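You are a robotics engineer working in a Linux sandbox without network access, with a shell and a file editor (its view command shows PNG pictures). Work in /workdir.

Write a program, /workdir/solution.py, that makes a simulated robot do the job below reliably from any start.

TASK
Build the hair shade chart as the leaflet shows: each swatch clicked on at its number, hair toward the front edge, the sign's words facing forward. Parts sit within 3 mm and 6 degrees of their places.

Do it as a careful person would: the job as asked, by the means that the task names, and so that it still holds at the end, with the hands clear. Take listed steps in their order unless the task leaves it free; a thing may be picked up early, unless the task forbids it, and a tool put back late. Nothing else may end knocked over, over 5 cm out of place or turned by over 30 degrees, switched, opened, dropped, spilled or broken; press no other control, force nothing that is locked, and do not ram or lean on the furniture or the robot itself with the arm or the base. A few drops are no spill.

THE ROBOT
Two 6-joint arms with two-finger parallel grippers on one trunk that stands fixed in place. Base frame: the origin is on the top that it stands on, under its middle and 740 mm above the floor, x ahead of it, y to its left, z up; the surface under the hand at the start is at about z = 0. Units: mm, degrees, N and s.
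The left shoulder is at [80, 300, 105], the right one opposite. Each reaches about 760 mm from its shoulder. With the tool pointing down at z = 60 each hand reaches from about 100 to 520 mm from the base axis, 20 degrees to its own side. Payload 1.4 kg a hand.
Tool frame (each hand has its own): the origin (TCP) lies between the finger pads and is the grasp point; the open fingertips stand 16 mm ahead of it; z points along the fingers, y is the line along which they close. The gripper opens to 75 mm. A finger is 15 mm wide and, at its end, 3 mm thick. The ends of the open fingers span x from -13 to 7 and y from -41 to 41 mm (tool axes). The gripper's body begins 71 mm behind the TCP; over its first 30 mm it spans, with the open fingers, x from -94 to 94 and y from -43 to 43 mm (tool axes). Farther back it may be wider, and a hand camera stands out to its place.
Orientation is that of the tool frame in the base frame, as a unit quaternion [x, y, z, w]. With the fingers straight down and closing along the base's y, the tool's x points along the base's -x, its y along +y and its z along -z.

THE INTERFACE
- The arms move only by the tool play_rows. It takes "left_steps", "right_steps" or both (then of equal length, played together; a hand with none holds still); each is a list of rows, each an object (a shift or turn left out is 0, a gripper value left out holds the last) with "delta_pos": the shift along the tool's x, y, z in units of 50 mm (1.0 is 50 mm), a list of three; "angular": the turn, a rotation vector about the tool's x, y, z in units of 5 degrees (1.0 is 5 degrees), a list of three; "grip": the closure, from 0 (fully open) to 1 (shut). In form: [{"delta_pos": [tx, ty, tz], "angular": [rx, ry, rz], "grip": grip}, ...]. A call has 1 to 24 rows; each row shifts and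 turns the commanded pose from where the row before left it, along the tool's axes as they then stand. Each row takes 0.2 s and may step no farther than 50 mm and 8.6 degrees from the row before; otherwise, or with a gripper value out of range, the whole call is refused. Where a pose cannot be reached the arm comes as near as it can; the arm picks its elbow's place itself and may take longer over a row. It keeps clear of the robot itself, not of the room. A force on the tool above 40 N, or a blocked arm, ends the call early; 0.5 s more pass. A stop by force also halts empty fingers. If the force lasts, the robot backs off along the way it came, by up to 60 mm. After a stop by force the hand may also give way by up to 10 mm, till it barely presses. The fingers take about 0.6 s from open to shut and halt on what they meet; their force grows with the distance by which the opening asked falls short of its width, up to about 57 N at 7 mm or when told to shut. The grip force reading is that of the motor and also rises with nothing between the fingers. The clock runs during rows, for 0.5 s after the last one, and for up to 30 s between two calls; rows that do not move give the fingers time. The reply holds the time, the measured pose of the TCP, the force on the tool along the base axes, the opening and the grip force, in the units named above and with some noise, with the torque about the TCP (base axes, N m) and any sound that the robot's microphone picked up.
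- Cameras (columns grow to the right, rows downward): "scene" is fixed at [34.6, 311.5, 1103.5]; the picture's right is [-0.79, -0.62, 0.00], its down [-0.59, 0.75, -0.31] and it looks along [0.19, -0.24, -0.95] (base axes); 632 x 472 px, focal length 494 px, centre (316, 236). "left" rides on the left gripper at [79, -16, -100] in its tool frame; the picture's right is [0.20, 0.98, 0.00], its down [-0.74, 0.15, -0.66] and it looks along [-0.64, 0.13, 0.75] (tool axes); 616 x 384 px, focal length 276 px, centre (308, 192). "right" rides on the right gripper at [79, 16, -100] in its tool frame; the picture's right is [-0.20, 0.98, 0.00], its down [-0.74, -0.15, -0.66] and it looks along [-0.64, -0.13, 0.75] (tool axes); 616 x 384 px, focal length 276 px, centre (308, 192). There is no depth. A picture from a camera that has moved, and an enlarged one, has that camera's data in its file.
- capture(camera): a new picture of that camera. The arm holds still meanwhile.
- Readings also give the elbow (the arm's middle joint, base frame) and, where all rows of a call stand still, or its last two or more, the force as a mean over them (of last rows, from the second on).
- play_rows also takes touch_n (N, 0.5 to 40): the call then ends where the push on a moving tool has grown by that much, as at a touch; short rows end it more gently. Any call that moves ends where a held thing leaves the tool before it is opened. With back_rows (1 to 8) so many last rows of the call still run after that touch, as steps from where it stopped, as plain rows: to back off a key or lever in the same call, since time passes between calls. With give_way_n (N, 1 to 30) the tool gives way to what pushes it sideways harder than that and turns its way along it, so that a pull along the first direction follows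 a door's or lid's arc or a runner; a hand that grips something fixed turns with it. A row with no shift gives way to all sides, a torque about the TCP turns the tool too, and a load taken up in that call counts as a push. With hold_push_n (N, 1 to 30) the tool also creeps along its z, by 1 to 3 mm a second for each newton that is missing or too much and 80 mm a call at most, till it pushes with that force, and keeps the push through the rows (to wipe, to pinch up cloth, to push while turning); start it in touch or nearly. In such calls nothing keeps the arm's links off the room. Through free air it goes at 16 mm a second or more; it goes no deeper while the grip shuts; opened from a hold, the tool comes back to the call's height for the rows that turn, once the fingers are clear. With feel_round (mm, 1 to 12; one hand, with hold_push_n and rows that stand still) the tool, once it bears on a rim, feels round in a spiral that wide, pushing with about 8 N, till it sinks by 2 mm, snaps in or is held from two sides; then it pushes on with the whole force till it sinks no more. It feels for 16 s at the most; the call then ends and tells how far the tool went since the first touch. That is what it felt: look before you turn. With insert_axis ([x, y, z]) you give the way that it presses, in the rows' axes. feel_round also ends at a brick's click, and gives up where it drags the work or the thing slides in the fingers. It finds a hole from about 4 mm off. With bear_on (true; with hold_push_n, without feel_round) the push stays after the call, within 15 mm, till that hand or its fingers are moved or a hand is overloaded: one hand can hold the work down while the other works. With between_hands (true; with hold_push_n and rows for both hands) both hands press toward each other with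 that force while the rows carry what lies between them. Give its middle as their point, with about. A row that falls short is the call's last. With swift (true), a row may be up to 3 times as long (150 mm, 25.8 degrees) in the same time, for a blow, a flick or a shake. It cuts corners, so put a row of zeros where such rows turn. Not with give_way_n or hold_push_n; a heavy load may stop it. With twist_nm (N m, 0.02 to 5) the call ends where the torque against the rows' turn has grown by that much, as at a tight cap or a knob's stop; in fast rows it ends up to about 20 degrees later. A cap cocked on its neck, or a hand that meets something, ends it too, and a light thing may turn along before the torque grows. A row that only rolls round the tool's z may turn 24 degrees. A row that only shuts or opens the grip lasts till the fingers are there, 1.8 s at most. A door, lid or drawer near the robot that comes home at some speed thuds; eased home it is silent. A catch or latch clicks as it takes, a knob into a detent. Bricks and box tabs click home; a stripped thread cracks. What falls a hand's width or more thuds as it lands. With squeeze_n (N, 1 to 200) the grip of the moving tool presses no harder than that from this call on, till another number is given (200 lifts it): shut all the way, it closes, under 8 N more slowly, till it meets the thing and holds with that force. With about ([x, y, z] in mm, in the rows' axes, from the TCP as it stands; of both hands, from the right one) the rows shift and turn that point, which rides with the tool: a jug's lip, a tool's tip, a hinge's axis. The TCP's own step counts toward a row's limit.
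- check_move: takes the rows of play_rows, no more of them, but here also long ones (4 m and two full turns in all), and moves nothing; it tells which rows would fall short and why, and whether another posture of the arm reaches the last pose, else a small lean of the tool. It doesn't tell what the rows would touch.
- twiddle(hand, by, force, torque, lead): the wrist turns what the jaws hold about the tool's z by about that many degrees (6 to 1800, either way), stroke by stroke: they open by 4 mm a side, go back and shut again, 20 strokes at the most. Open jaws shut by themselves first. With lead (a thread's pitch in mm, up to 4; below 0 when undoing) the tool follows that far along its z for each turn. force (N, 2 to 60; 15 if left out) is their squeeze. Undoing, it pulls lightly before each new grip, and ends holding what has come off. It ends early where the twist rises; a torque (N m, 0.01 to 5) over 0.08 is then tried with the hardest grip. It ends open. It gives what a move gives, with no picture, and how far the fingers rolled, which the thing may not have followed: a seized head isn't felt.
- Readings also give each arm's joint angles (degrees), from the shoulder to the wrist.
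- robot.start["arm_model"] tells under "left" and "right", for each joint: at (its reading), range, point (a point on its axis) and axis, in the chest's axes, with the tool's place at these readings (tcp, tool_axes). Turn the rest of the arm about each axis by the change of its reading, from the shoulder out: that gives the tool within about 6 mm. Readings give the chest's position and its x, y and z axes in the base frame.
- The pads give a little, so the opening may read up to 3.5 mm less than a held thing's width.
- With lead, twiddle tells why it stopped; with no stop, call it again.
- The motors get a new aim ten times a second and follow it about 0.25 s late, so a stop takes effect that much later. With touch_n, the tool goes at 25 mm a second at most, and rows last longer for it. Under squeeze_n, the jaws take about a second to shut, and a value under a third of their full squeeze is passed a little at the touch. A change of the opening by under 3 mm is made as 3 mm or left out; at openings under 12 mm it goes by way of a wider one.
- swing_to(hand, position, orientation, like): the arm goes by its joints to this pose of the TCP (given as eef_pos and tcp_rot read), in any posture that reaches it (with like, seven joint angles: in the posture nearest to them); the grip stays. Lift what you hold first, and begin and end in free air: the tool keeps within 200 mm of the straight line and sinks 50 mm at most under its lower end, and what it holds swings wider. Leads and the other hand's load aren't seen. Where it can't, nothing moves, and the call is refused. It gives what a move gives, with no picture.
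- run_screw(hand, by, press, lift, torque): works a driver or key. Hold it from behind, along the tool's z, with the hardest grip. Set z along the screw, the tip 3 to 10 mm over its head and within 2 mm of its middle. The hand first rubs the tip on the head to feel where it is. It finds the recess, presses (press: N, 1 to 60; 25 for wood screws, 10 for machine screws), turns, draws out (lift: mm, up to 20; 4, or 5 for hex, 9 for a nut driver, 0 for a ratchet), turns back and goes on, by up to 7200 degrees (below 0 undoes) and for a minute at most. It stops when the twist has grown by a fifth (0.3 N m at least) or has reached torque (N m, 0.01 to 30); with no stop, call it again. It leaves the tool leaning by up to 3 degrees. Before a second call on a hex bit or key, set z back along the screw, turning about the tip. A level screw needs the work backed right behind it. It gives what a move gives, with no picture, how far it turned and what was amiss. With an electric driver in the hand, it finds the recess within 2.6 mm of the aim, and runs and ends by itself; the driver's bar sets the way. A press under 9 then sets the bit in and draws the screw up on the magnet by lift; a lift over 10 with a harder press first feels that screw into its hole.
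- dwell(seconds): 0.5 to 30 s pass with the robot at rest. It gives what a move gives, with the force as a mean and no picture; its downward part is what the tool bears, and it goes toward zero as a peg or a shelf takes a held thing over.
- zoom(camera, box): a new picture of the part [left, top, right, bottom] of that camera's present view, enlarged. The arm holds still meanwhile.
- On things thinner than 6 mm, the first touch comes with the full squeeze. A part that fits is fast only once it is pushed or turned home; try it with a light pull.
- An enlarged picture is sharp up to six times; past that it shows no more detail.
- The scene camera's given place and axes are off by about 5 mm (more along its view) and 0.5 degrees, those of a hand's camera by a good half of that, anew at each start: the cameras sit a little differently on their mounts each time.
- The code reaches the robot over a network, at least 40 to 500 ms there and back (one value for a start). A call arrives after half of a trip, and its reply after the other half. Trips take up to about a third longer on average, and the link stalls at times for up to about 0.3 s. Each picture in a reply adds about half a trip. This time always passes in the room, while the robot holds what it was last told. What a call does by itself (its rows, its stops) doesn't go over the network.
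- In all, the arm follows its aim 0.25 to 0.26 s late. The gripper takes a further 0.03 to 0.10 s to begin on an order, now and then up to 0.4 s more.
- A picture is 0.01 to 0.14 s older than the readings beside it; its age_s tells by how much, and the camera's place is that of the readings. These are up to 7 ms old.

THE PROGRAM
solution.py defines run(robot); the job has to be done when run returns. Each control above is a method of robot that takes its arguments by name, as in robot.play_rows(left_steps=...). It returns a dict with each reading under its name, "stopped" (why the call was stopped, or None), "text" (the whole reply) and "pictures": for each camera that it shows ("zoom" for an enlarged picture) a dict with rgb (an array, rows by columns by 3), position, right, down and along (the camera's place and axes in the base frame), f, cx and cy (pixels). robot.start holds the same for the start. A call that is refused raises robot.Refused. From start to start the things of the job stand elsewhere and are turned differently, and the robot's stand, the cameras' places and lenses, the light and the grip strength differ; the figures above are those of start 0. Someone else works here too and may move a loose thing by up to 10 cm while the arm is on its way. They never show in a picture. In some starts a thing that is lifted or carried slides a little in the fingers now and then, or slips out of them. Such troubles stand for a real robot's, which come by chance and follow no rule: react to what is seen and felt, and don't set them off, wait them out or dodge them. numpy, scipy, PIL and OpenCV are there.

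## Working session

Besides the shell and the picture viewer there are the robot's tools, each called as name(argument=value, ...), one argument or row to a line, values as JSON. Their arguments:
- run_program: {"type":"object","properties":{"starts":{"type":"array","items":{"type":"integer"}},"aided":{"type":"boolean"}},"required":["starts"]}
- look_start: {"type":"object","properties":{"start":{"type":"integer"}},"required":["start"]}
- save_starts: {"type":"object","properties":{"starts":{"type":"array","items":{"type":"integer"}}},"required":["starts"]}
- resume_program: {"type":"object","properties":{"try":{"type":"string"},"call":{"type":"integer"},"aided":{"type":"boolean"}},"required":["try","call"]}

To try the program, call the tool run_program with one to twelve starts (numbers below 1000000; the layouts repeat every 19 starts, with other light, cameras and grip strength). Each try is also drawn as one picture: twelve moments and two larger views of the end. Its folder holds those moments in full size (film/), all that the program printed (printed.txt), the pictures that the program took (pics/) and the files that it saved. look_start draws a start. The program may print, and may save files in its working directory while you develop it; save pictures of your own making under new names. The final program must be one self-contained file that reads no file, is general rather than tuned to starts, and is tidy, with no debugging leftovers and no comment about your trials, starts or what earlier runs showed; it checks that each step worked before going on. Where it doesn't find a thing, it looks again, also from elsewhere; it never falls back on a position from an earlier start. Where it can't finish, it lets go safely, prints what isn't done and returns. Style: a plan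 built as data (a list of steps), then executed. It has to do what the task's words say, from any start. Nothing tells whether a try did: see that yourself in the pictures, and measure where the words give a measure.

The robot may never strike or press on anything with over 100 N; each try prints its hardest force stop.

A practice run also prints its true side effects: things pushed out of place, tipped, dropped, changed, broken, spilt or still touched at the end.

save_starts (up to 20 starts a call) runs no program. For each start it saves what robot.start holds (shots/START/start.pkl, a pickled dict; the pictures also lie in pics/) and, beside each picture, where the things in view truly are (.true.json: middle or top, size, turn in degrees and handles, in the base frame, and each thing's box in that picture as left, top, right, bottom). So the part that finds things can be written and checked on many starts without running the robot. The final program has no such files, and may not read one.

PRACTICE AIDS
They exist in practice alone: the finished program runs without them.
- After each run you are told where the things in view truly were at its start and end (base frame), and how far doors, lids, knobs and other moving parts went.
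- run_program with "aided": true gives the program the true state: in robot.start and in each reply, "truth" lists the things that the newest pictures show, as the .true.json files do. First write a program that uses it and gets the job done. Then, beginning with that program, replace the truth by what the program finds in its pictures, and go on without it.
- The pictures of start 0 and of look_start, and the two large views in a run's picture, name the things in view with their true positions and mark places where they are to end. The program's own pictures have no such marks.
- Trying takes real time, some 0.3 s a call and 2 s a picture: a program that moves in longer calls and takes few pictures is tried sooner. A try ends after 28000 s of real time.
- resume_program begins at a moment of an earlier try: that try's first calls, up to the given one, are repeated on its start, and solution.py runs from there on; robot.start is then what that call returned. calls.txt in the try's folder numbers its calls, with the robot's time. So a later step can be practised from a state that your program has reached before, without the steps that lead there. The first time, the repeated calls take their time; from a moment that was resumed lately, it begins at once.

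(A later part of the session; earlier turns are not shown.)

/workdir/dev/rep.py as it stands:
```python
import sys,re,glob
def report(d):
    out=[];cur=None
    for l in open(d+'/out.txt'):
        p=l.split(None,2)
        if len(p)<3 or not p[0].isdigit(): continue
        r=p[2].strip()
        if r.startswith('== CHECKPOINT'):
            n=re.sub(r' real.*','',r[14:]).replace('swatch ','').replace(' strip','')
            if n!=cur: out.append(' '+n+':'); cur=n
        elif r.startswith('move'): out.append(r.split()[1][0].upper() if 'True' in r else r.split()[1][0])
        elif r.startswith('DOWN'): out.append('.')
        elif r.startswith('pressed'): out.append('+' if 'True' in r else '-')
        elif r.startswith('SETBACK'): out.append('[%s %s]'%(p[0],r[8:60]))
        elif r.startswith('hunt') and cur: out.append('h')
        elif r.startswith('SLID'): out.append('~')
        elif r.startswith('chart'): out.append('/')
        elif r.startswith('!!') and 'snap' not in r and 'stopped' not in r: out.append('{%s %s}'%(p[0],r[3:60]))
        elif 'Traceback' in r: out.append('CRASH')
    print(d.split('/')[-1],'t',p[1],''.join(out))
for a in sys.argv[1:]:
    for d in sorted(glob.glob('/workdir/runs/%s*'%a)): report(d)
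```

run_program(
  starts=[777518,319963,925553,448335,861643,923204],
)

```text
start 777518: the program ran to its end; ended at 1173 s after 510 calls; force stops 0; side effects: none; picture: runs/033_start777518/film.png
truly, at the start (base frame, mm): chart base middle [346.0, 61.0, 15.0], turned -88.0 degrees; sign post middle [451.0, -373.0, 41.0], turned 137.0 degrees; sign post middle [295.0, -406.0, 35.0], turned -128.0 degrees; chart sign middle [470.0, -240.0, 37.0], turned -90.0 degrees; fashion shade strip middle [338.0, 381.0, 16.0], turned -89.0 degrees; natural shade strip middle [230.0, 380.0, 16.0], turned -89.0 degrees; warm shade strip middle [516.0, 453.0, 15.0], turned 54.0 degrees; hair swatch middle [299.0, -291.0, 14.0], turned -90.0 degrees; hair swatch middle [385.0, -238.0, 14.0], turned -90.0 degrees; hair swatch middle [213.0, -185.0, 14.0], turned -90.0 degrees; hair swatch middle [299.0, -132.0, 14.0], turned -90.0 degrees; hair swatch middle [414.0, -130.0, 14.0], turned 31.0 degrees; hair swatch middle [213.0, -291.0, 14.0], turned -90.0 degrees; hair swatch middle [299.0, -185.0, 14.0], turned -90.0 degrees; hair swatch middle [299.0, -238.0, 14.0], turned -90.0 degrees; hair swatch middle [213.0, -238.0, 14.0], turned -90.0 degrees
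truly, at the end (base frame, mm): chart base middle [346.0, 61.0, 15.0], turned -88.0 degrees; sign post middle [471.0, 165.0, 51.0], turned -88.0 degrees; sign post middle [477.0, -36.0, 51.0], turned 92.0 degrees; chart sign middle [474.0, 63.0, 63.0], turned -88.0 degrees; fashion shade strip middle [242.0, 58.0, 26.0], turned -88.0 degrees; natural shade strip middle [410.0, 63.0, 26.0], turned -88.0 degrees; warm shade strip middle [326.0, 60.0, 26.0], turned -89.0 degrees; hair swatch middle [401.0, 140.0, 29.0], turned -87.0 degrees; hair swatch middle [402.0, 88.0, 29.0], turned -88.0 degrees; hair swatch middle [404.0, 36.0, 29.0], turned -88.0 degrees; hair swatch middle [405.0, -16.0, 29.0], turned -89.0 degrees; hair swatch middle [316.0, 137.0, 29.0], turned -88.0 degrees; hair swatch middle [318.0, 85.0, 29.0], turned -88.0 degrees; hair swatch middle [319.0, 33.0, 29.0], turned -88.0 degrees; hair swatch middle [320.0, -19.0, 29.0], turned -88.0 degrees; hair swatch middle [232.0, 136.0, 29.0], turned -88.0 degrees
Setback: it is not where it seemed to be
The shade chart is built.

start 319963: the program ran to its end; ended at 1444 s after 626 calls; force stops 0; side effects: none; picture: runs/033_start319963/film.png
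truly, at the start (base frame, mm): chart base middle [341.0, 93.0, 15.0], turned -91.0 degrees; sign post middle [378.0, -404.0, 35.0], turned 65.0 degrees; sign post middle [431.0, -414.0, 35.0], turned 96.0 degrees; chart sign middle [470.0, -240.0, 37.0], turned -90.0 degrees; fashion shade strip middle [335.0, 380.0, 16.0], turned -90.0 degrees; natural shade strip middle [227.0, 380.0, 16.0], turned -90.0 degrees; warm shade strip middle [517.0, 445.0, 15.0], turned 120.0 degrees; hair swatch middle [299.0, -291.0, 14.0], turned -90.0 degrees; hair swatch middle [385.0, -238.0, 14.0], turned -90.0 degrees; hair swatch middle [213.0, -185.0, 14.0], turned -90.0 degrees; hair swatch middle [299.0, -132.0, 14.0], turned -90.0 degrees; hair swatch middle [385.0, -132.0, 14.0], turned -90.0 degrees; hair swatch middle [213.0, -291.0, 14.0], turned -90.0 degrees; hair swatch middle [299.0, -185.0, 14.0], turned -90.0 degrees; hair swatch middle [299.0, -238.0, 14.0], turned -90.0 degrees; hair swatch middle [213.0, -238.0, 14.0], turned -90.0 degrees
truly, at the end (base frame, mm): chart base middle [341.0, 93.0, 15.0], turned -91.0 degrees; sign post middle [467.0, -9.0, 51.0], turned 89.0 degrees; sign post middle [470.0, 191.0, 51.0], turned -90.0 degrees; chart sign middle [469.0, 90.0, 63.0], turned -91.0 degrees; fashion shade strip middle [237.0, 94.0, 26.0], turned -91.0 degrees; natural shade strip middle [405.0, 91.0, 26.0], turned -91.0 degrees; warm shade strip middle [321.0, 93.0, 26.0], turned -91.0 degrees; hair swatch middle [399.0, 170.0, 29.0], turned -91.0 degrees; hair swatch middle [398.0, 117.0, 29.0], turned -91.0 degrees; hair swatch middle [397.0, 66.0, 29.0], turned -91.0 degrees; hair swatch middle [396.0, 14.0, 29.0], turned -92.0 degrees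; hair swatch middle [315.0, 171.0, 29.0], turned -91.0 degrees; hair swatch middle [314.0, 118.0, 29.0], turned -90.0 degrees; hair swatch middle [314.0, 67.0, 29.0], turned -91.0 degrees; hair swatch middle [313.0, 15.0, 29.0], turned -91.0 degrees; hair swatch middle [231.0, 172.0, 29.0], turned -91.0 degrees
Setback: it does not go in
Setback: stopped in row 5 (right hand): the held thing left the tool; the commanded pose is now the measured one
The shade chart is built.

start 925553: the program ran to its end; ended at 5243 s after 1654 calls; force stops 0; side effects: none; picture: runs/033_start925553/film.png
truly, at the start (base frame, mm): chart base middle [343.0, 55.0, 15.0], turned -88.0 degrees; sign post middle [445.0, -198.0, 41.0], turned -20.0 degrees; sign post middle [297.0, -335.0, 41.0], turned -43.0 degrees; chart sign middle [475.0, -243.0, 37.0], turned -89.0 degrees; fashion shade strip middle [337.0, 391.0, 16.0], turned -89.0 degrees; natural shade strip middle [229.0, 389.0, 16.0], turned -89.0 degrees; warm shade strip middle [486.0, 462.0, 17.0], turned -78.0 degrees; hair swatch middle [305.0, -298.0, 14.0], turned -89.0 degrees; hair swatch middle [390.0, -243.0, 14.0], turned -89.0 degrees; hair swatch middle [217.0, -194.0, 14.0], turned -89.0 degrees; hair swatch middle [301.0, -139.0, 14.0], turned -89.0 degrees; hair swatch middle [387.0, -137.0, 14.0], turned -89.0 degrees; hair swatch middle [219.0, -300.0, 14.0], turned -89.0 degrees; hair swatch middle [303.0, -192.0, 14.0], turned -89.0 degrees; hair swatch middle [304.0, -245.0, 14.0], turned -89.0 degrees; hair swatch middle [218.0, -247.0, 14.0], turned -89.0 degrees
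truly, at the end (base frame, mm): chart base middle [343.0, 55.0, 15.0], turned -89.0 degrees; sign post middle [214.0, -99.0, 9.0], turned -95.0 degrees; sign post middle [468.0, 158.0, 51.0], turned -88.0 degrees; chart sign middle [477.0, -243.0, 37.0], turned -89.0 degrees; fashion shade strip middle [342.0, 344.0, 16.0], turned -91.0 degrees; natural shade strip middle [404.0, 57.0, 33.0], turned -90.0 degrees; warm shade strip middle [364.0, -30.0, 46.0], turned 34.0 degrees; hair swatch middle [271.0, -352.0, 14.0], turned -119.0 degrees; hair swatch middle [390.0, -243.0, 14.0], turned -89.0 degrees; hair swatch middle [217.0, -194.0, 14.0], turned -89.0 degrees; hair swatch middle [301.0, -139.0, 14.0], turned -89.0 degrees; hair swatch middle [387.0, -137.0, 14.0], turned -89.0 degrees; hair swatch middle [219.0, -300.0, 14.0], turned -89.0 degrees; hair swatch middle [303.0, -192.0, 14.0], turned -89.0 degrees; hair swatch middle [304.0, -245.0, 14.0], turned -89.0 degrees; hair swatch middle [218.0, -247.0, 14.0], turned -89.0 degrees
Setback: it is out of reach
Setback: the hand is held up
Setback: it is not where it seemed to be
Setback: it is not to be seen
Setback: the chart is not where it was
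Setback: it is not where it seemed to be
Setback: the chart is not where it was
Setback: it does not go in
Setback: the hand is held up
Setback: the hand is held up
Setback: stopped in row 5 (left hand): the held thing left the tool; the commanded pose is now the measured one
Setback: the hand is held up
Setback: the hand is held up
Setback: it is not where it seemed to be
Setback: it is not where it seemed to be
Setback: the hand is held up
Setback: it is not where it seemed to be
Setback: it is not where it seemed to be
Setback: no hand can take it
Setback: no hand can take it
Setback: it is not to be seen
Setback: it is not to be seen
Setback: it is not where it seemed to be
Setback: it is not where it seemed to be
Setback: it is not to be seen
Setback: it is not to be seen
Setback: it is not to be seen
Setback: it is not to be seen
Setback: it is not to be seen
Setback: it is not to be seen
Setback: the hand is held up
Setback: stopped in row 14 (left hand): the held thing left the tool; the commanded pose is now the measured one
Setback: the chart is not where it was
Setback: the chart is not where it was
Setback: the chart is not where it was
Setback: the chart is not where it was
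Setback: no hand can take it
Setback: no hand can take it
Setback: no hand can take it
Setback: no hand can take it
Setback: no hand can take it
Not done: natural strip, warm strip, fashion strip, swatch 1.0, swatch 4.0, swatch 7.0, swatch 10.0, swatch 5.6, swatch 6.4, swatch 8.3, swatch 9.5, swatch V2, swatch B1, swatch T3, swatch S1, right post, sign

start 448335: the program ran to its end; ended at 1516 s after 613 calls; force stops 0; side effects: none; picture: runs/033_start448335/film.png
truly, at the start (base frame, mm): chart base middle [337.0, 48.0, 15.0], turned -88.0 degrees; sign post middle [229.0, -407.0, 35.0], turned -68.0 degrees; sign post middle [427.0, -363.0, 41.0], turned 7.0 degrees; chart sign middle [470.0, -240.0, 37.0], turned -90.0 degrees; fashion shade strip middle [335.0, 380.0, 16.0], turned -90.0 degrees; natural shade strip middle [227.0, 380.0, 16.0], turned -90.0 degrees; warm shade strip middle [443.0, 380.0, 16.0], turned -90.0 degrees; hair swatch middle [299.0, -291.0, 14.0], turned -90.0 degrees; hair swatch middle [385.0, -238.0, 14.0], turned -90.0 degrees; hair swatch middle [213.0, -185.0, 14.0], turned -90.0 degrees; hair swatch middle [299.0, -132.0, 14.0], turned -90.0 degrees; hair swatch middle [385.0, -132.0, 14.0], turned -90.0 degrees; hair swatch middle [217.0, -295.0, 14.0], turned -10.0 degrees; hair swatch middle [299.0, -185.0, 14.0], turned -90.0 degrees; hair swatch middle [299.0, -238.0, 14.0], turned -90.0 degrees; hair swatch middle [213.0, -238.0, 14.0], turned -90.0 degrees
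truly, at the end (base frame, mm): chart base middle [337.0, 48.0, 15.0], turned -88.0 degrees; sign post middle [468.0, -47.0, 51.0], turned 92.0 degrees; sign post middle [461.0, 152.0, 51.0], turned -88.0 degrees; chart sign middle [464.0, 53.0, 63.0], turned -88.0 degrees; fashion shade strip middle [233.0, 44.0, 26.0], turned -88.0 degrees; natural shade strip middle [401.0, 51.0, 26.0], turned -88.0 degrees; warm shade strip middle [317.0, 48.0, 26.0], turned -88.0 degrees; hair swatch middle [391.0, 129.0, 29.0], turned -88.0 degrees; hair swatch middle [393.0, 77.0, 29.0], turned -89.0 degrees; hair swatch middle [395.0, 25.0, 29.0], turned -88.0 degrees; hair swatch middle [397.0, -28.0, 29.0], turned -87.0 degrees; hair swatch middle [307.0, 125.0, 29.0], turned -86.0 degrees; hair swatch middle [309.0, 74.0, 29.0], turned -88.0 degrees; hair swatch middle [311.0, 22.0, 29.0], turned -88.0 degrees; hair swatch middle [312.0, -29.0, 29.0], turned -90.0 degrees; hair swatch middle [222.0, 122.0, 29.0], turned -88.0 degrees
Setback: it does not go in
Setback: it does not go in
The shade chart is built.

start 861643: the program ran to its end; ended at 1312 s after 612 calls; force stops 0; side effects: none; picture: runs/033_start861643/film.png
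truly, at the start (base frame, mm): chart base middle [336.0, 15.0, 15.0], turned -90.0 degrees; sign post middle [348.0, -393.0, 41.0], turned 92.0 degrees; chart sign middle [470.0, -290.0, 37.0], turned -90.0 degrees; fashion shade strip middle [337.0, 359.0, 16.0], turned -89.0 degrees; natural shade strip middle [229.0, 357.0, 16.0], turned -89.0 degrees; warm shade strip middle [513.0, 404.0, 15.0], turned 71.0 degrees; hair swatch middle [299.0, -341.0, 14.0], turned -90.0 degrees; hair swatch middle [385.0, -288.0, 14.0], turned -90.0 degrees; hair swatch middle [213.0, -235.0, 14.0], turned -90.0 degrees; hair swatch middle [299.0, -182.0, 14.0], turned -90.0 degrees; hair swatch middle [413.0, -193.0, 14.0], turned 82.0 degrees; hair swatch middle [213.0, -341.0, 14.0], turned -90.0 degrees; hair swatch middle [299.0, -235.0, 14.0], turned -90.0 degrees; hair swatch middle [299.0, -288.0, 14.0], turned -90.0 degrees; hair swatch middle [195.0, -294.0, 14.0], turned -75.0 degrees; hair swatch middle [385.0, -341.0, 14.0], turned -90.0 degrees
truly, at the end (base frame, mm): chart base middle [336.0, 15.0, 15.0], turned -90.0 degrees; sign post middle [464.0, 114.0, 51.0], turned -90.0 degrees; sign post middle [463.0, -86.0, 51.0], turned 89.0 degrees; chart sign middle [464.0, 15.0, 63.0], turned -90.0 degrees; fashion shade strip middle [231.0, 16.0, 26.0], turned -90.0 degrees; natural shade strip middle [400.0, 15.0, 26.0], turned -91.0 degrees; warm shade strip middle [316.0, 15.0, 26.0], turned -91.0 degrees; hair swatch middle [394.0, 93.0, 29.0], turned -91.0 degrees; hair swatch middle [393.0, 41.0, 29.0], turned -91.0 degrees; hair swatch middle [392.0, -11.0, 29.0], turned -91.0 degrees; hair swatch middle [392.0, -63.0, 29.0], turned -91.0 degrees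; hair swatch middle [310.0, 93.0, 29.0], turned -91.0 degrees; hair swatch middle [309.0, 41.0, 29.0], turned -90.0 degrees; hair swatch middle [309.0, -12.0, 29.0], turned -89.0 degrees; hair swatch middle [308.0, -63.0, 29.0], turned -91.0 degrees; hair swatch middle [225.0, 94.0, 29.0], turned -92.0 degrees
Setback: it does not go in
Setback: stopped in row 13 (right hand): the held thing left the tool; the commanded pose is now the measured one
The shade chart is built.

start 923204: the program ran to its end; ended at 1211 s after 520 calls; force stops 0; side effects: none; picture: runs/033_start923204/film.png
truly, at the start (base frame, mm): chart base middle [332.0, 13.0, 15.0], turned -90.0 degrees; sign post middle [434.0, -397.0, 41.0], turned 2.0 degrees; sign post middle [450.0, -455.0, 35.0], turned 48.0 degrees; chart sign middle [470.0, -290.0, 37.0], turned -90.0 degrees; fashion shade strip middle [335.0, 330.0, 16.0], turned -90.0 degrees; natural shade strip middle [227.0, 330.0, 16.0], turned -90.0 degrees; warm shade strip middle [443.0, 330.0, 16.0], turned -90.0 degrees; hair swatch middle [306.0, -340.0, 14.0], turned 124.0 degrees; hair swatch middle [399.0, -292.0, 14.0], turned 130.0 degrees; hair swatch middle [213.0, -235.0, 14.0], turned -90.0 degrees; hair swatch middle [299.0, -182.0, 14.0], turned -90.0 degrees; hair swatch middle [385.0, -182.0, 14.0], turned -90.0 degrees; hair swatch middle [213.0, -341.0, 14.0], turned -90.0 degrees; hair swatch middle [299.0, -235.0, 14.0], turned -90.0 degrees; hair swatch middle [299.0, -288.0, 14.0], turned -90.0 degrees; hair swatch middle [213.0, -288.0, 14.0], turned -90.0 degrees
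truly, at the end (base frame, mm): chart base middle [332.0, 13.0, 15.0], turned -90.0 degrees; sign post middle [460.0, 113.0, 51.0], turned -90.0 degrees; sign post middle [460.0, -87.0, 51.0], turned 90.0 degrees; chart sign middle [460.0, 12.0, 63.0], turned -90.0 degrees; fashion shade strip middle [228.0, 13.0, 26.0], turned -90.0 degrees; natural shade strip middle [396.0, 13.0, 26.0], turned -90.0 degrees; warm shade strip middle [312.0, 13.0, 26.0], turned -90.0 degrees; hair swatch middle [389.0, 91.0, 29.0], turned -90.0 degrees; hair swatch middle [389.0, 40.0, 29.0], turned -91.0 degrees; hair swatch middle [389.0, -13.0, 29.0], turned -90.0 degrees; hair swatch middle [389.0, -65.0, 29.0], turned -90.0 degrees; hair swatch middle [304.0, 91.0, 29.0], turned -90.0 degrees; hair swatch middle [304.0, 39.0, 29.0], turned -90.0 degrees; hair swatch middle [305.0, -13.0, 29.0], turned -90.0 degrees; hair swatch middle [305.0, -65.0, 29.0], turned -90.0 degrees; hair swatch middle [221.0, 92.0, 29.0], turned -92.0 degrees
The shade chart is built.
```

```bash
cd /workdir && python dev/rep.py 033 2>&1 | cut -c1-900; grep -v "confirm\|review" runs/033_start925553/out.txt | cut -c1-200 | head -130
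```

```text
033_start319963 t 1444  natural:L. warm:L. fashion:L./ 1.0:rL.+ 4.0:rL.+ 7.0:R.+ 10.0:R.+/ 5.6:rL..+ 6.4:rR..+ 8.3:R.+ 9.5:R.+/ V2:rL. B1:R........[417 it does not go in]/R.+ T3:R.+ S1:R.+/ left post:r[513 stopped in row 5 (right hand): the held thing left t]/hrL. right post:R./ sign:R../ end:
033_start448335 t 1516  natural:L........[76 it does not go in]/L........[135 it does not go in]/L..... warm:L. fashion:L./ 1.0:R...+ 4.0:R..+ 7.0:R.+ 10.0:R.+/ natural:R/ 5.6:R.+ 6.4:R.+ 8.3:R.+ 9.5:R.+/ V2:R.+ B1:rR. T3:R.+ S1:R./ left post:rL. right post:R./ sign:R../ end:
033_start777518 t 1173  natural:L. warm:L. fashion:L./ 1.0:rL.+ 4.0:R..+ 7.0:R.+ 10.0:R.+/ 5.6:rL..+ 6.4:rh[241 it is not where it seemed to be]/hR.+ 8.3:R.+ 9.5:R.+/ V2:R.+ B1:R.+ T3:R..+ S1:R.+/ left post:rL. right post:R./ sign:R../ end:
033_start861643 t 1312  natural:L.. warm:L. fashion:L./ 1.0:R.+ 4.0:R.+ 7.0:rR.+ 10.0:R.+/ natural:L/ 5.6:rR.+ 6.4:R........[303 it does not go in]/rR.+ 8.3:R.+ 9.5:R.+/ V2:r[412 stopped in row 13 (right hand): the held thing left ]/hR.+ B1:R.+ T3:R.+ S1:R.+/ left post:rL. right post:R./ sign:R../ end:
033_start923204 t 1211  natural:L. warm:L. fashion:L./ 1.0:rR.+ 4.0:rR.+ 7.0:R.+ 10.0:R.+/ 5.6:R.+ 6.4:rR.+ 8.3:R.+ 9.5:R.+/ V2:rR..+ B1:rR..+ T3:R.+ S1:R.+/ left post:rL. right post:R./ sign:R../ end:
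033_start925553 t 5242  natural:L[98 it is out of reach]/hhhhhhhhhhhhhhL[123 the hand is held up]/hhhhhhhhhhhhhhlL[154 it is not where it seemed to be]/hhhhhhhhhhhhhhhhhhhhhhhhhhhhhhhhhhhhhhhhhhhhhhhhhhhhhhhhhhhhhhhhhhh[212 it is not to be seen]/hhhhhhhhhhhhhhhh warm:LL[231 the chart is not where it was]/hhhhhhhhhhhhhhhhhhhhhhhhhhhhhhhhhhhhhhhhhhhhhhhlL[309 it is not where it seemed to be]/hhhhhhhhhhhhhhhhhhhhhhhhhhL[361 the chart is not where it was]/hhhhLL........[422 it does not go in]/hhh fashion:L[449 the hand is held up]/hhhL[477 the hand is held up]/hhhL[502 stopped in row 5 (left hand): the held thing left th]/hhhhL[524 the hand is held up]/hhhL[552 the hand is held up]/hhh left post:rhrLh[588 it is not where it seemed to be]/hhhhhhhhhrLh[621 it is not where it seemed to be]/hhhhhrhrhrhr[641 the hand is held up]/hhhhhhh right post:rRh[660 it is not where it seemed to be]/hhhhhhhh
9 15   find base [372.25 41.78 0. ] 1 0 [0.44 0.56 0.36 0.1 ]
9 15   level [-0. 0. -6.36 -0.23 -0.06 -0. ]
9 15   find base [460.22 55.78 0. ] 5 0 [ 0.4 0.37 0.29 -0.12]
9 15   find leaflet [559.67 1.52 1.5 ] -1 60 [ 0.3 0.59 0.17 -0.13]
9 15   find left tray [359.77 384.67 -0. ] 1 0 [0.37 0.66 0.96 0.08]
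9 15   find right tray [702.76 -24.04 -0. ] 0 0 [ 0.23 0.51 0.3 -0.22]
9 15   hunt fashion strip [361.1 385.19 6. ] 1 0 [0.68 0.79 0. 0.37]
9 15   hunt natural strip [251.89 382.8 6. ] 1 0 [0.67 0.64 0. 0.22]
9 15   hunt warm strip [252.06 382.58 5.9 ] 1 0 [ 0.32 0.64 0. -0.14]
9 15   hunt sign [ 428.08 -354.74 -1.89] 79 6 [ 0.5 0.7 0.13 -0.39]
9 15   hunt swatch 10.0 [ 284.05 -164.03 -0. ] -117 0 [ 0.67 0.49 -0.18 -0.43]
9 15   hunt swatch 8.3 [ 545.25 -342.7 -0. ] -145 0 [ 0.6 0.44 0.02 -0.46]
9 15   hunt swatch S1 [ 283.86 -163.56 -0. ] 63 0 [ 0.63 0.47 -0.15 -0.47]
9 15   hunt swatch 6.4 [ 546.19 -343.87 -0. ] -145 0 [ 0.52 0.45 0.09 -0.48]
9 15   hunt swatch 4.0 [292.43 456.22 6. ] -68 0 [ 0.62 0.49 -0.18 -0.48]
9 15   hunt swatch B1 [ 446.27 -314.88 -0. ] 0 0 [ 0.42 0.67 -0.16 -0.49]
9 15   hunt swatch 7.0 [ 592.19 -385.91 11. ] -85 90 [ 0.7 0.49 -0.18 -0.51]
9 15   hunt swatch 9.5 [ 276.79 -146.48 10.75] -141 89 [ 0.48 0.59 0. -0.53]
9 15   hunt swatch 5.6 [ 544.65 -341.84 -0. ] -145 0 [ 0.45 0.44 0.05 -0.58]
9 15   hunt swatch V2 [ 372.68 -163.3 -0. ] -118 0 [ 0.46 0.49 -0.21 -0.66]
9 15   hunt swatch T3 [ 280.49 -161.53 -0. ] -28 0 [ 0.48 0.44 -0.17 -0.67]
9 15   hunt swatch 1.0 [ 372.72 -163.35 -0. ] -118 0 [ 0.46 0.49 -0.24 -0.68]
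9 15   hunt left post [ 330.19 -356.53 -0. ] 119 0 [0.77 0.81 0.25 0.21]
9 15   hunt right post [ 580.79 -359.48 9. ] 126 90 [ 0.85 0.5 0. -0.15]
9 15   DISMISS warm strip [252.06 382.58 5.9 ]
14 58   rough [-58.13 18.56 -36.62 2.45 5.6 5.69]
14 58   look right False [-1.35 -1.89 -3.48 -0.3 0.43 0.29] sigma [3. 3. 3. 0.8 0.8 0.8] 0.21 951
14 58   look right False [ 14.86 -20.58 -1.69 1.22 -3.27 4.53] sigma [7.5 7.5 7.5 2. 2. 2. ] 0.35 1206
16 65   rough [-9.32 0.31 25.22 5.76 -0.06 0.42]
16 65   look right False [-0.25 5.12 3.73 -0.18 -0.36 1.4 ] sigma [3. 3. 3. 0.8 0.8 0.8] 0.28 992
16 65   look right False [-18.21 16.66 16.97 4.09 -0.76 1.17] sigma [7.5 7.5 7.5 2. 2. 2. ] 0.39 1064
18 70   rough [-10.93 -3.46 -32.96 4.73 4.62 4.32]
18 70   look right False [ 3.64 -6.06 -2.06 0.72 -0.4 2.02] sigma [3. 3. 3. 0.8 0.8 0.8] 0.28 1141
18 70   look right False [ 9.17 2.55 -20.53 2.83 2.03 2.19] sigma [7.5 7.5 7.5 2. 2. 2. ] 0.29 1153
20 75   rough [ 14.15 -36.47 -49.54 -2.68 2.38 0.6 ]
20 75   look right False [-1.11 -8.01 -1.64 3.19 -1.19 1.74] sigma [3. 3. 3. 0.8 0.8 0.8] 0.18 345
20 75   look right False [ 4.39 -7.87 -0.39 7.28 -1.72 2.07] sigma [7.5 7.5 7.5 2. 2. 2. ] 0.36 326
22 78   rough [50.58 33.36 25.24 -1.49 -3.3 -1.2 ]
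22 78   look right False [-0.32 0.41 -2.08 0.38 -0.4 0.15] sigma [3. 3. 3. 0.8 0.8 0.8] 0.19 335
22 78   look right False [ 9.78 -3.13 15.03 -2. -0.13 6.38] sigma [7.5 7.5 7.5 2. 2. 2. ] 0.29 278
26 87   rough [ 15.33 -12.75 20.89 0.28 -2.46 4.65]
26 87   look left False [10.35 8.75 14.76 -0.57 -2.82 1.17] sigma [3. 3. 3. 0.8 0.8 0.8] 0.5 1781
31 87   find right tray [728.58 -92.26 0. ] -2 0 [ 0.21 0.35 0.56 -0.39]
31 87   hunt warm strip [252.1 383.11 7.16] 2 1 [ 0.32 0.92 0. -0.18]
31 87   hunt swatch 5.6 [254.62 23.06 11. ] 1 90 [ 0.39 0.93 0. -0.4 ]
31 87   hunt swatch 1.0 [253.24 23.06 9.5 ] 90 90 [ 0.34 0.94 0. -0.41]
31 87   hunt swatch T3 [254.81 22.96 11. ] 1 90 [ 0.38 0.93 0. -0.42]
31 87   hunt sign [268.07 365.02 6. ] -175 0 [ 0.39 0.47 0. -0.54]
31 87   hunt swatch 6.4 [537.58 378.82 -0. ] -171 0 [ 0.66 0.33 -0.22 -0.63]
31 87   hunt swatch S1 [271. 51.55 9.5 ] -179 90 [ 0.37 0.55 0. -0.69]
31 87   hunt swatch 4.0 [272.58 47.25 11. ] 72 90 [ 0.5 0.41 0. -0.69]
31 87   hunt swatch 9.5 [274.16 58.21 11. ] 113 90 [ 0.48 0.41 0. -0.71]
31 87   hunt swatch B1 [270.45 42.27 11. ] 50 90 [ 0.46 0.42 0. -0.72]
31 87   hunt swatch 7.0 [271.05 50.24 11.48] 88 89 [ 0.32 0.55 0. -0.73]
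31 87   hunt swatch 8.3 [537.47 378.94 -0. ] -171 0 [ 0.53 0.33 -0.17 -0.73]
31 87   hunt swatch V2 [270.87 50.21 11. ] 91 90 [ 0.28 0.57 0. -0.75]
31 87   hunt swatch 10.0 [272.92 43.76 11. ] 67 90 [ 0.42 0.43 0. -0.75]
31 87   hunt right post [211.92 256.17 4.37] -88 26 [0.74 0.84 0.35 0. ]
31 87   DISMISS warm strip [252.1 383.11 7.16]
33 126   rough [ 8.02 15.39 6.91 2.36 -0.29 -0.79]
33 126   look left False [-2.91 1.24 -1.18 0.53 0.24 -0.34] sigma [3. 3. 3. 0.8 0.8 0.8] 0.42 460
33 126   look left False [-3.23 0.94 -1.38 0.52 0.34 -0.42] sigma [7.5 7.5 7.5 2. 2. 2. ] 0.42 460
35 131   look left False [ 3.67 -6.2 -1.2 -0.68 -1.18 0.79] sigma [4.94 3.96 3.32 0.87 0.83 0.71] 0.38 764
37 135   look left False [ 4.2 2.35 -3.57 0.84 -1.2 0.42] sigma [3.78 3.71 2.73 0.58 0.6 0.57] 0.65 1288
37 135   DISMISS right post [211.92 256.17 4.37]
42 135   hunt warm strip [507.88 455.44 6.55] 12 6 [0.79 0.72 0. 0.41]
42 135   hunt sign [273.89 362.93 5.9 ] -178 0 [ 0.33 0.61 0. -0.46]
42 135   hunt swatch 10.0 [364.19 495.74 6. ] 96 0 [ 0.47 0.45 0.05 -0.56]
42 135   hunt swatch 1.0 [346.43 496.34 6. ] 83 0 [ 0.39 0.51 -0.05 -0.63]
42 135   hunt swatch 6.4 [552.15 389.37 11. ] 104 90 [ 0.48 0.46 -0.06 -0.69]
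42 135   hunt swatch 5.6 [346. 496.16 6. ] 86 0 [ 0.33 0.51 -0.05 -0.71]
42 135   hunt swatch S1 [609.2 224.58 10.58] 4 87 [ 0.47 0.4 0. -0.73]
42 135   hunt swatch 7.0 [211.33 438.89 16.9 ] 91 90 [ 0.38 0.49 0. -0.73]
42 135   hunt swatch B1 [276.87 410.68 14.63] 179 85 [ 0.36 0.51 0. -0.73]
42 135   hunt swatch 4.0 [272.33 305.04 16.43] -81 88 [ 0.22 0.64 0. -0.73]
42 135   hunt swatch V2 [278.32 407.69 14.96] -175 87 [ 0.35 0.5 0. -0.75]
42 135   hunt swatch 9.5 [322.53 231.45 10.38] 84 84 [ 0.4 0.4 0. -0.79]
42 135   hunt swatch T3 [365.77 453.45 6. ] -8 0 [ 0.46 0.37 -0.36 -0.85]
42 135   hunt swatch 8.3 [366.97 401.81 6. ] -4 0 [ 0.42 0.44 -0.44 -0.86]
42 135   hunt right post [389.02 255.07 3.08] -142 20 [ 0.43 0.75 0.35 -0.4 ]
44 171   look left False [ 2.08 -1.34 -1.53 0.38 -0.39 -0.09] sigma [4.03 3.19 3.16 0.63 0.59 0.59] 0.77 1358
49 171   hunt swatch V2 [389.79 412.42 6. ] -87 0 [ 0.32 0.69 -0.29 -0.64]
49 171   hunt swatch S1 [388.59 250.77 10.93] -179 89 [ 0.38 0.57 0. -0.65]
49 171   hunt swatch 10.0 [527.69 348.29 10.27] 19 95 [ 0.5 0.47 0.26 -0.65]
49 171   hunt swatch 6.4 [548.38 381.49 11. ] -85 90 [ 0.53 0.39 0.01 -0.68]
49 171   hunt sign [238.91 433.81 5.97] 1 0 [ 0.44 0.7 -0.89 -0.7 ]
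49 171   hunt swatch 4.0 [283.03 357.39 16.9 ] -96 90 [ 0.36 0.53 0.01 -0.71]
49 171   hunt swatch B1 [380.01 402.3 17. ] 1 90 [ 0.44 0.44 -0.01 -0.73]
49 171   hunt swatch 7.0 [516.64 535.93 11. ] -88 90 [ 0.42 0.46 -0.06 -0.75]
49 171   hunt swatch T3 [284.87 328.81 16.51] 0 89 [ 0.33 0.58 0. -0.77]
49 171   hunt swatch 8.3 [509.3 444.22 17. ] 39 90 [ 0.55 0.28 -0.03 -0.79]
49 171   hunt swatch 9.5 [330.97 485.95 6. ] 177 0 [ 0.33 0.34 0.08 -0.79]
49 171   hunt swatch 5.6 [285.08 328.35 16.2 ] 4 87 [ 0.28 0.6 -0.14 -0.85]
49 171   hunt swatch 1.0 [285.09 328.34 16.19] 4 87 [ 0.28 0.58 -0.14 -0.86]
49 171   hunt right post [429.8 248.62 5.9 ] -89 0 [0.63 0.91 0. 0.04]
52 211   rough [-55.84 9.93 -38.03 1.35 5.23 5.25]
52 211   look right False [-3.97 -2.26 -5.08 0.18 -2.26 2.41] sigma [3. 3. 3. 0.8 0.8 0.8] 0.3 767
52 211   look right False [ -4.28 -15.47 -11.06 2.12 0.13 3.8 ] sigma [7.5 7.5 7.5 2. 2. 2. ] 0.36 835
54 218   rough [-14.5 -0.49 28.06 6.76 0.27 -0.17]
54 218   look right False [ 7.44 6.66 4.45 0.93 -1.54 0.47] sigma [3. 3. 3. 0.8 0.8 0.8] 0.31 1014
54 218   look right False [10.35 5.45 6.14 0.98 -2.22 0.01] sigma [7.5 7.5 7.5 2. 2. 2. ] 0.31 1000
56 223   rough [ -4.52 -3.92 -31.21 4.4 3.62 3.65]
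56 223   look right False [ 6.8 -1.7 -4.66 1.46 -0.52 -0.15] sigma [3. 3. 3. 0.8 0.8 0.8] 0.26 1206
56 223   look right False [ 1.16 1.08 -15.91 1.03 3.24 3.07] sigma [7.5 7.5 7.5 2. 2. 2. ] 0.31 1237
58 228   rough [ 14.02 -31.75 -49.8 -2.02 2.42 0.9 ]
58 228   look right False [-2.24 2.12 -0.42 -0.7 -0.92 -0.7 ] sigma [3. 3. 3. 0.8 0.8 0.8] 0.07 140
58 228   look right False [11.51 -7.12 -4.59 8.5 -1.17 2.96] sigma [7.5 7.5 7.5 2. 2. 2. ] 0.51 126
60 231   rough [ -3.7 29.89 -12.73 -5.64 3.73 5.59]
60 231   look right False [ 6.84 -0.82 1.26 0.07 1.77 2.8 ] sigma [3. 3. 3. 0.8 0.8 0.8] 0.41 140
60 231   look right False [ 6.82 13.96 6.44 0.51 2.97 5.39] sigma [7.5 7.5 7.5 2. 2. 2. ] 0.54 140
64 231   find right tray [ 392.95 -270.39 0. ] -2 0 [0.41 0.81 0.36 0.27]
64 231   hunt swatch 1.0 [ 366.36 -317.78 6. ] 0 0 [0.71 0.71 0.41 0.12]
64 231   hunt swatch B1 [ 456.44 -318.46 6. ] 1 0 [ 0.75 0.65 0.19 -0. ]
64 231   hunt swatch S1 [ 456.47 -318.46 6. ] 1 0 [ 0.38 0.65 0.13 -0.4 ]
64 231   hunt swatch T3 [ 378.31 -317.55 15.5 ] -179 90 [ 0.3 0.88 0. -0.42]
64 231   hunt sign [ 233.33 -507.32 -0. ] 85 0 [ 0.43 0.14 0.78 -0.43]
64 231   hunt swatch 4.0 [ 455.94 -262.46 23. ] 0 180 [ 0.41 0.8 0. -0.44]
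64 231   hunt swatch 9.5 [ 456.48 -318.47 6. ] 1 0 [ 0.38 0.65 0. -0.46]
64 231   hunt swatch 7.0 [ 456.57 -318.36 6. ] -180 0 [ 0.51 0.45 0.14 -0.47]
64 231   hunt swatch V2 [ 456.47 -318.46 6. ] 1 0 [ 0.43 0.65 -0.16 -0.49]
64 231   hunt swatch 8.3 [ 456.48 -318.47 6. ] 1 0 [ 0.4 0.65 -0.1 -0.49]
64 231   hunt swatch 6.4 [ 456.48 -318.49 6. ] 1 0 [ 0.4 0.65 -0.11 -0.5 ]
64 231   hunt swatch 5.6 [ 456.48 -318.47 6. ] 1 0 [ 0.4 0.65 -0.12 -0.51]
64 231   hunt swatch 10.0 [ 456.02 -328.52 15.5 ] 89 90 [ 0.59 0.45 0. -0.56]
67 271   look left False [ 3.55 -0.78 2.57 -0.09 -0.68 0.16] sigma [1.58 1.68 1.39 0.34 0.37 0.33] 0.52 1940
72 271   hunt sign [288.08 -31.99 -0. ] -160 0 [ 0.36 0.73 0. -0.32]
72 271   hunt swatch 6.4 [534.09 373.52 -0. ] -177 0 [ 0.68 0.39 -0.28 -0.58]
72 271   hunt swatch 8.3 [248.14 30.25 10.92] 126 89 [ 0.4 0.57 0. -0.63]
72 271   hunt swatch S1 [268.62 55.66 9.5 ] -176 90 [ 0.35 0.6 0. -0.65]
72 271   hunt swatch 7.0 [270.06 46.55 11. ] 63 90 [ 0.49 0.44 0. -0.67]
```

View /workdir/runs/033_start925553/film.png

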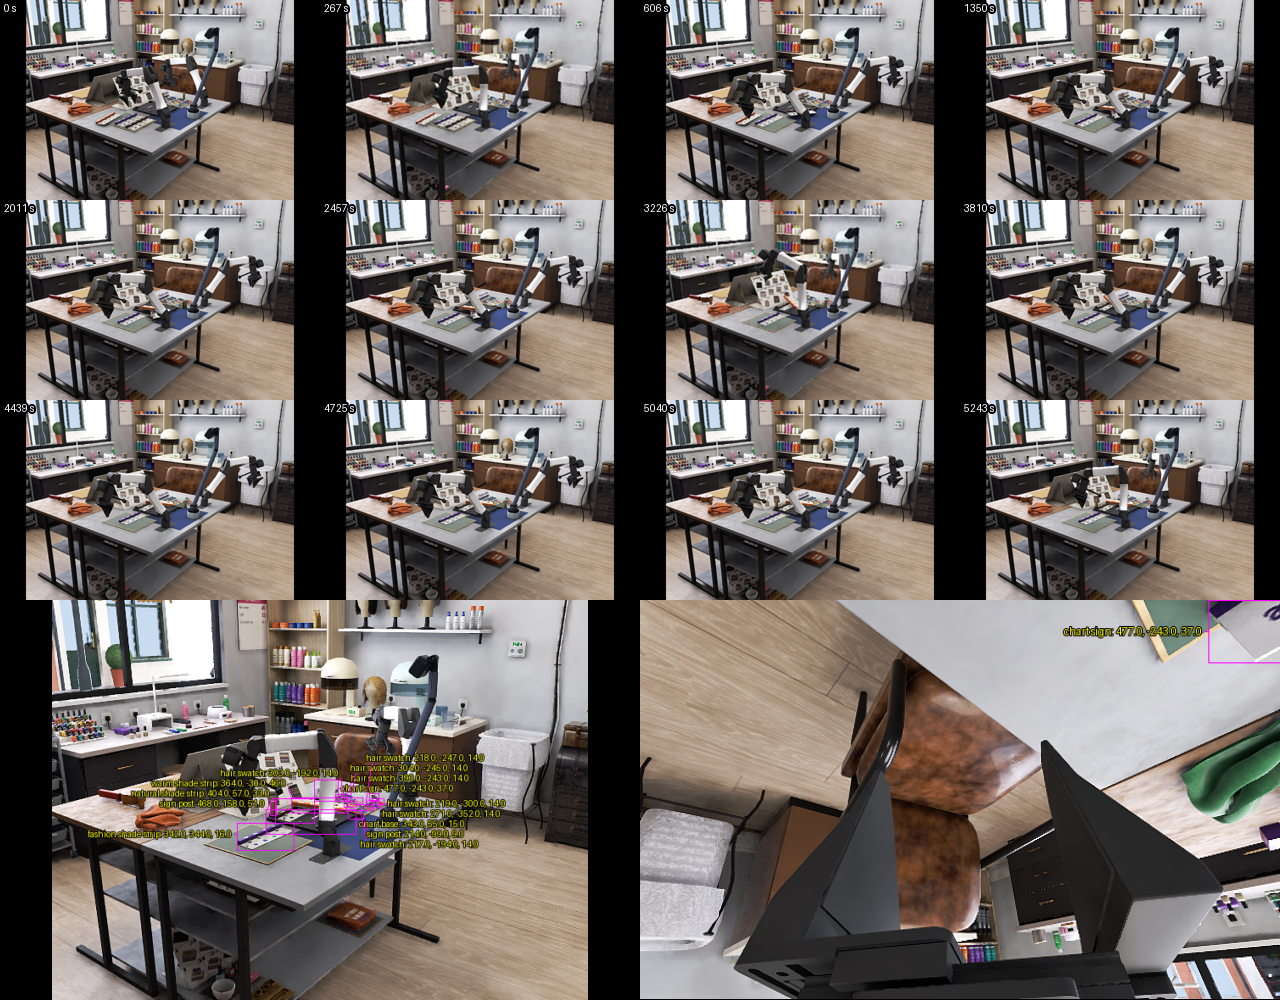

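```bash
cd /workdir; ls; ls keep runs | tail -40; cp -r src keep/src_033; wc -l src/*.py
```

```text
__pycache__
dev
keep
mk.sh
mont.py
pics
runs
shots
solution.py
src
start0
v
023_start101
023_start102
023_start105
023_start106
023_start112
023_start60
024_start102
024_start105
024_start60
024_start91
025_start105
025_start60
026_start102
027_start102
028_start105
029_start119
029_start123
029_start124
029_start132
029_start220022
029_start440044
030_start0
031_start137
031_start142
031_start143
031_start150
031_start151
031_start440044
032_start153
032_start154
032_start157
032_start159
032_start160
032_start166
033_start319963
033_start448335
033_start777518
033_start861643
033_start923204
033_start925553
   104 src/a_geom.py
    95 src/b_shapes.py
   291 src/c_view.py
   287 src/d_parts.py
   174 src/e_find.py
   321 src/f_arm.py
   237 src/g_plan.py
   245 src/h_eyes.py
   323 src/i_job.py
  2077 total
```

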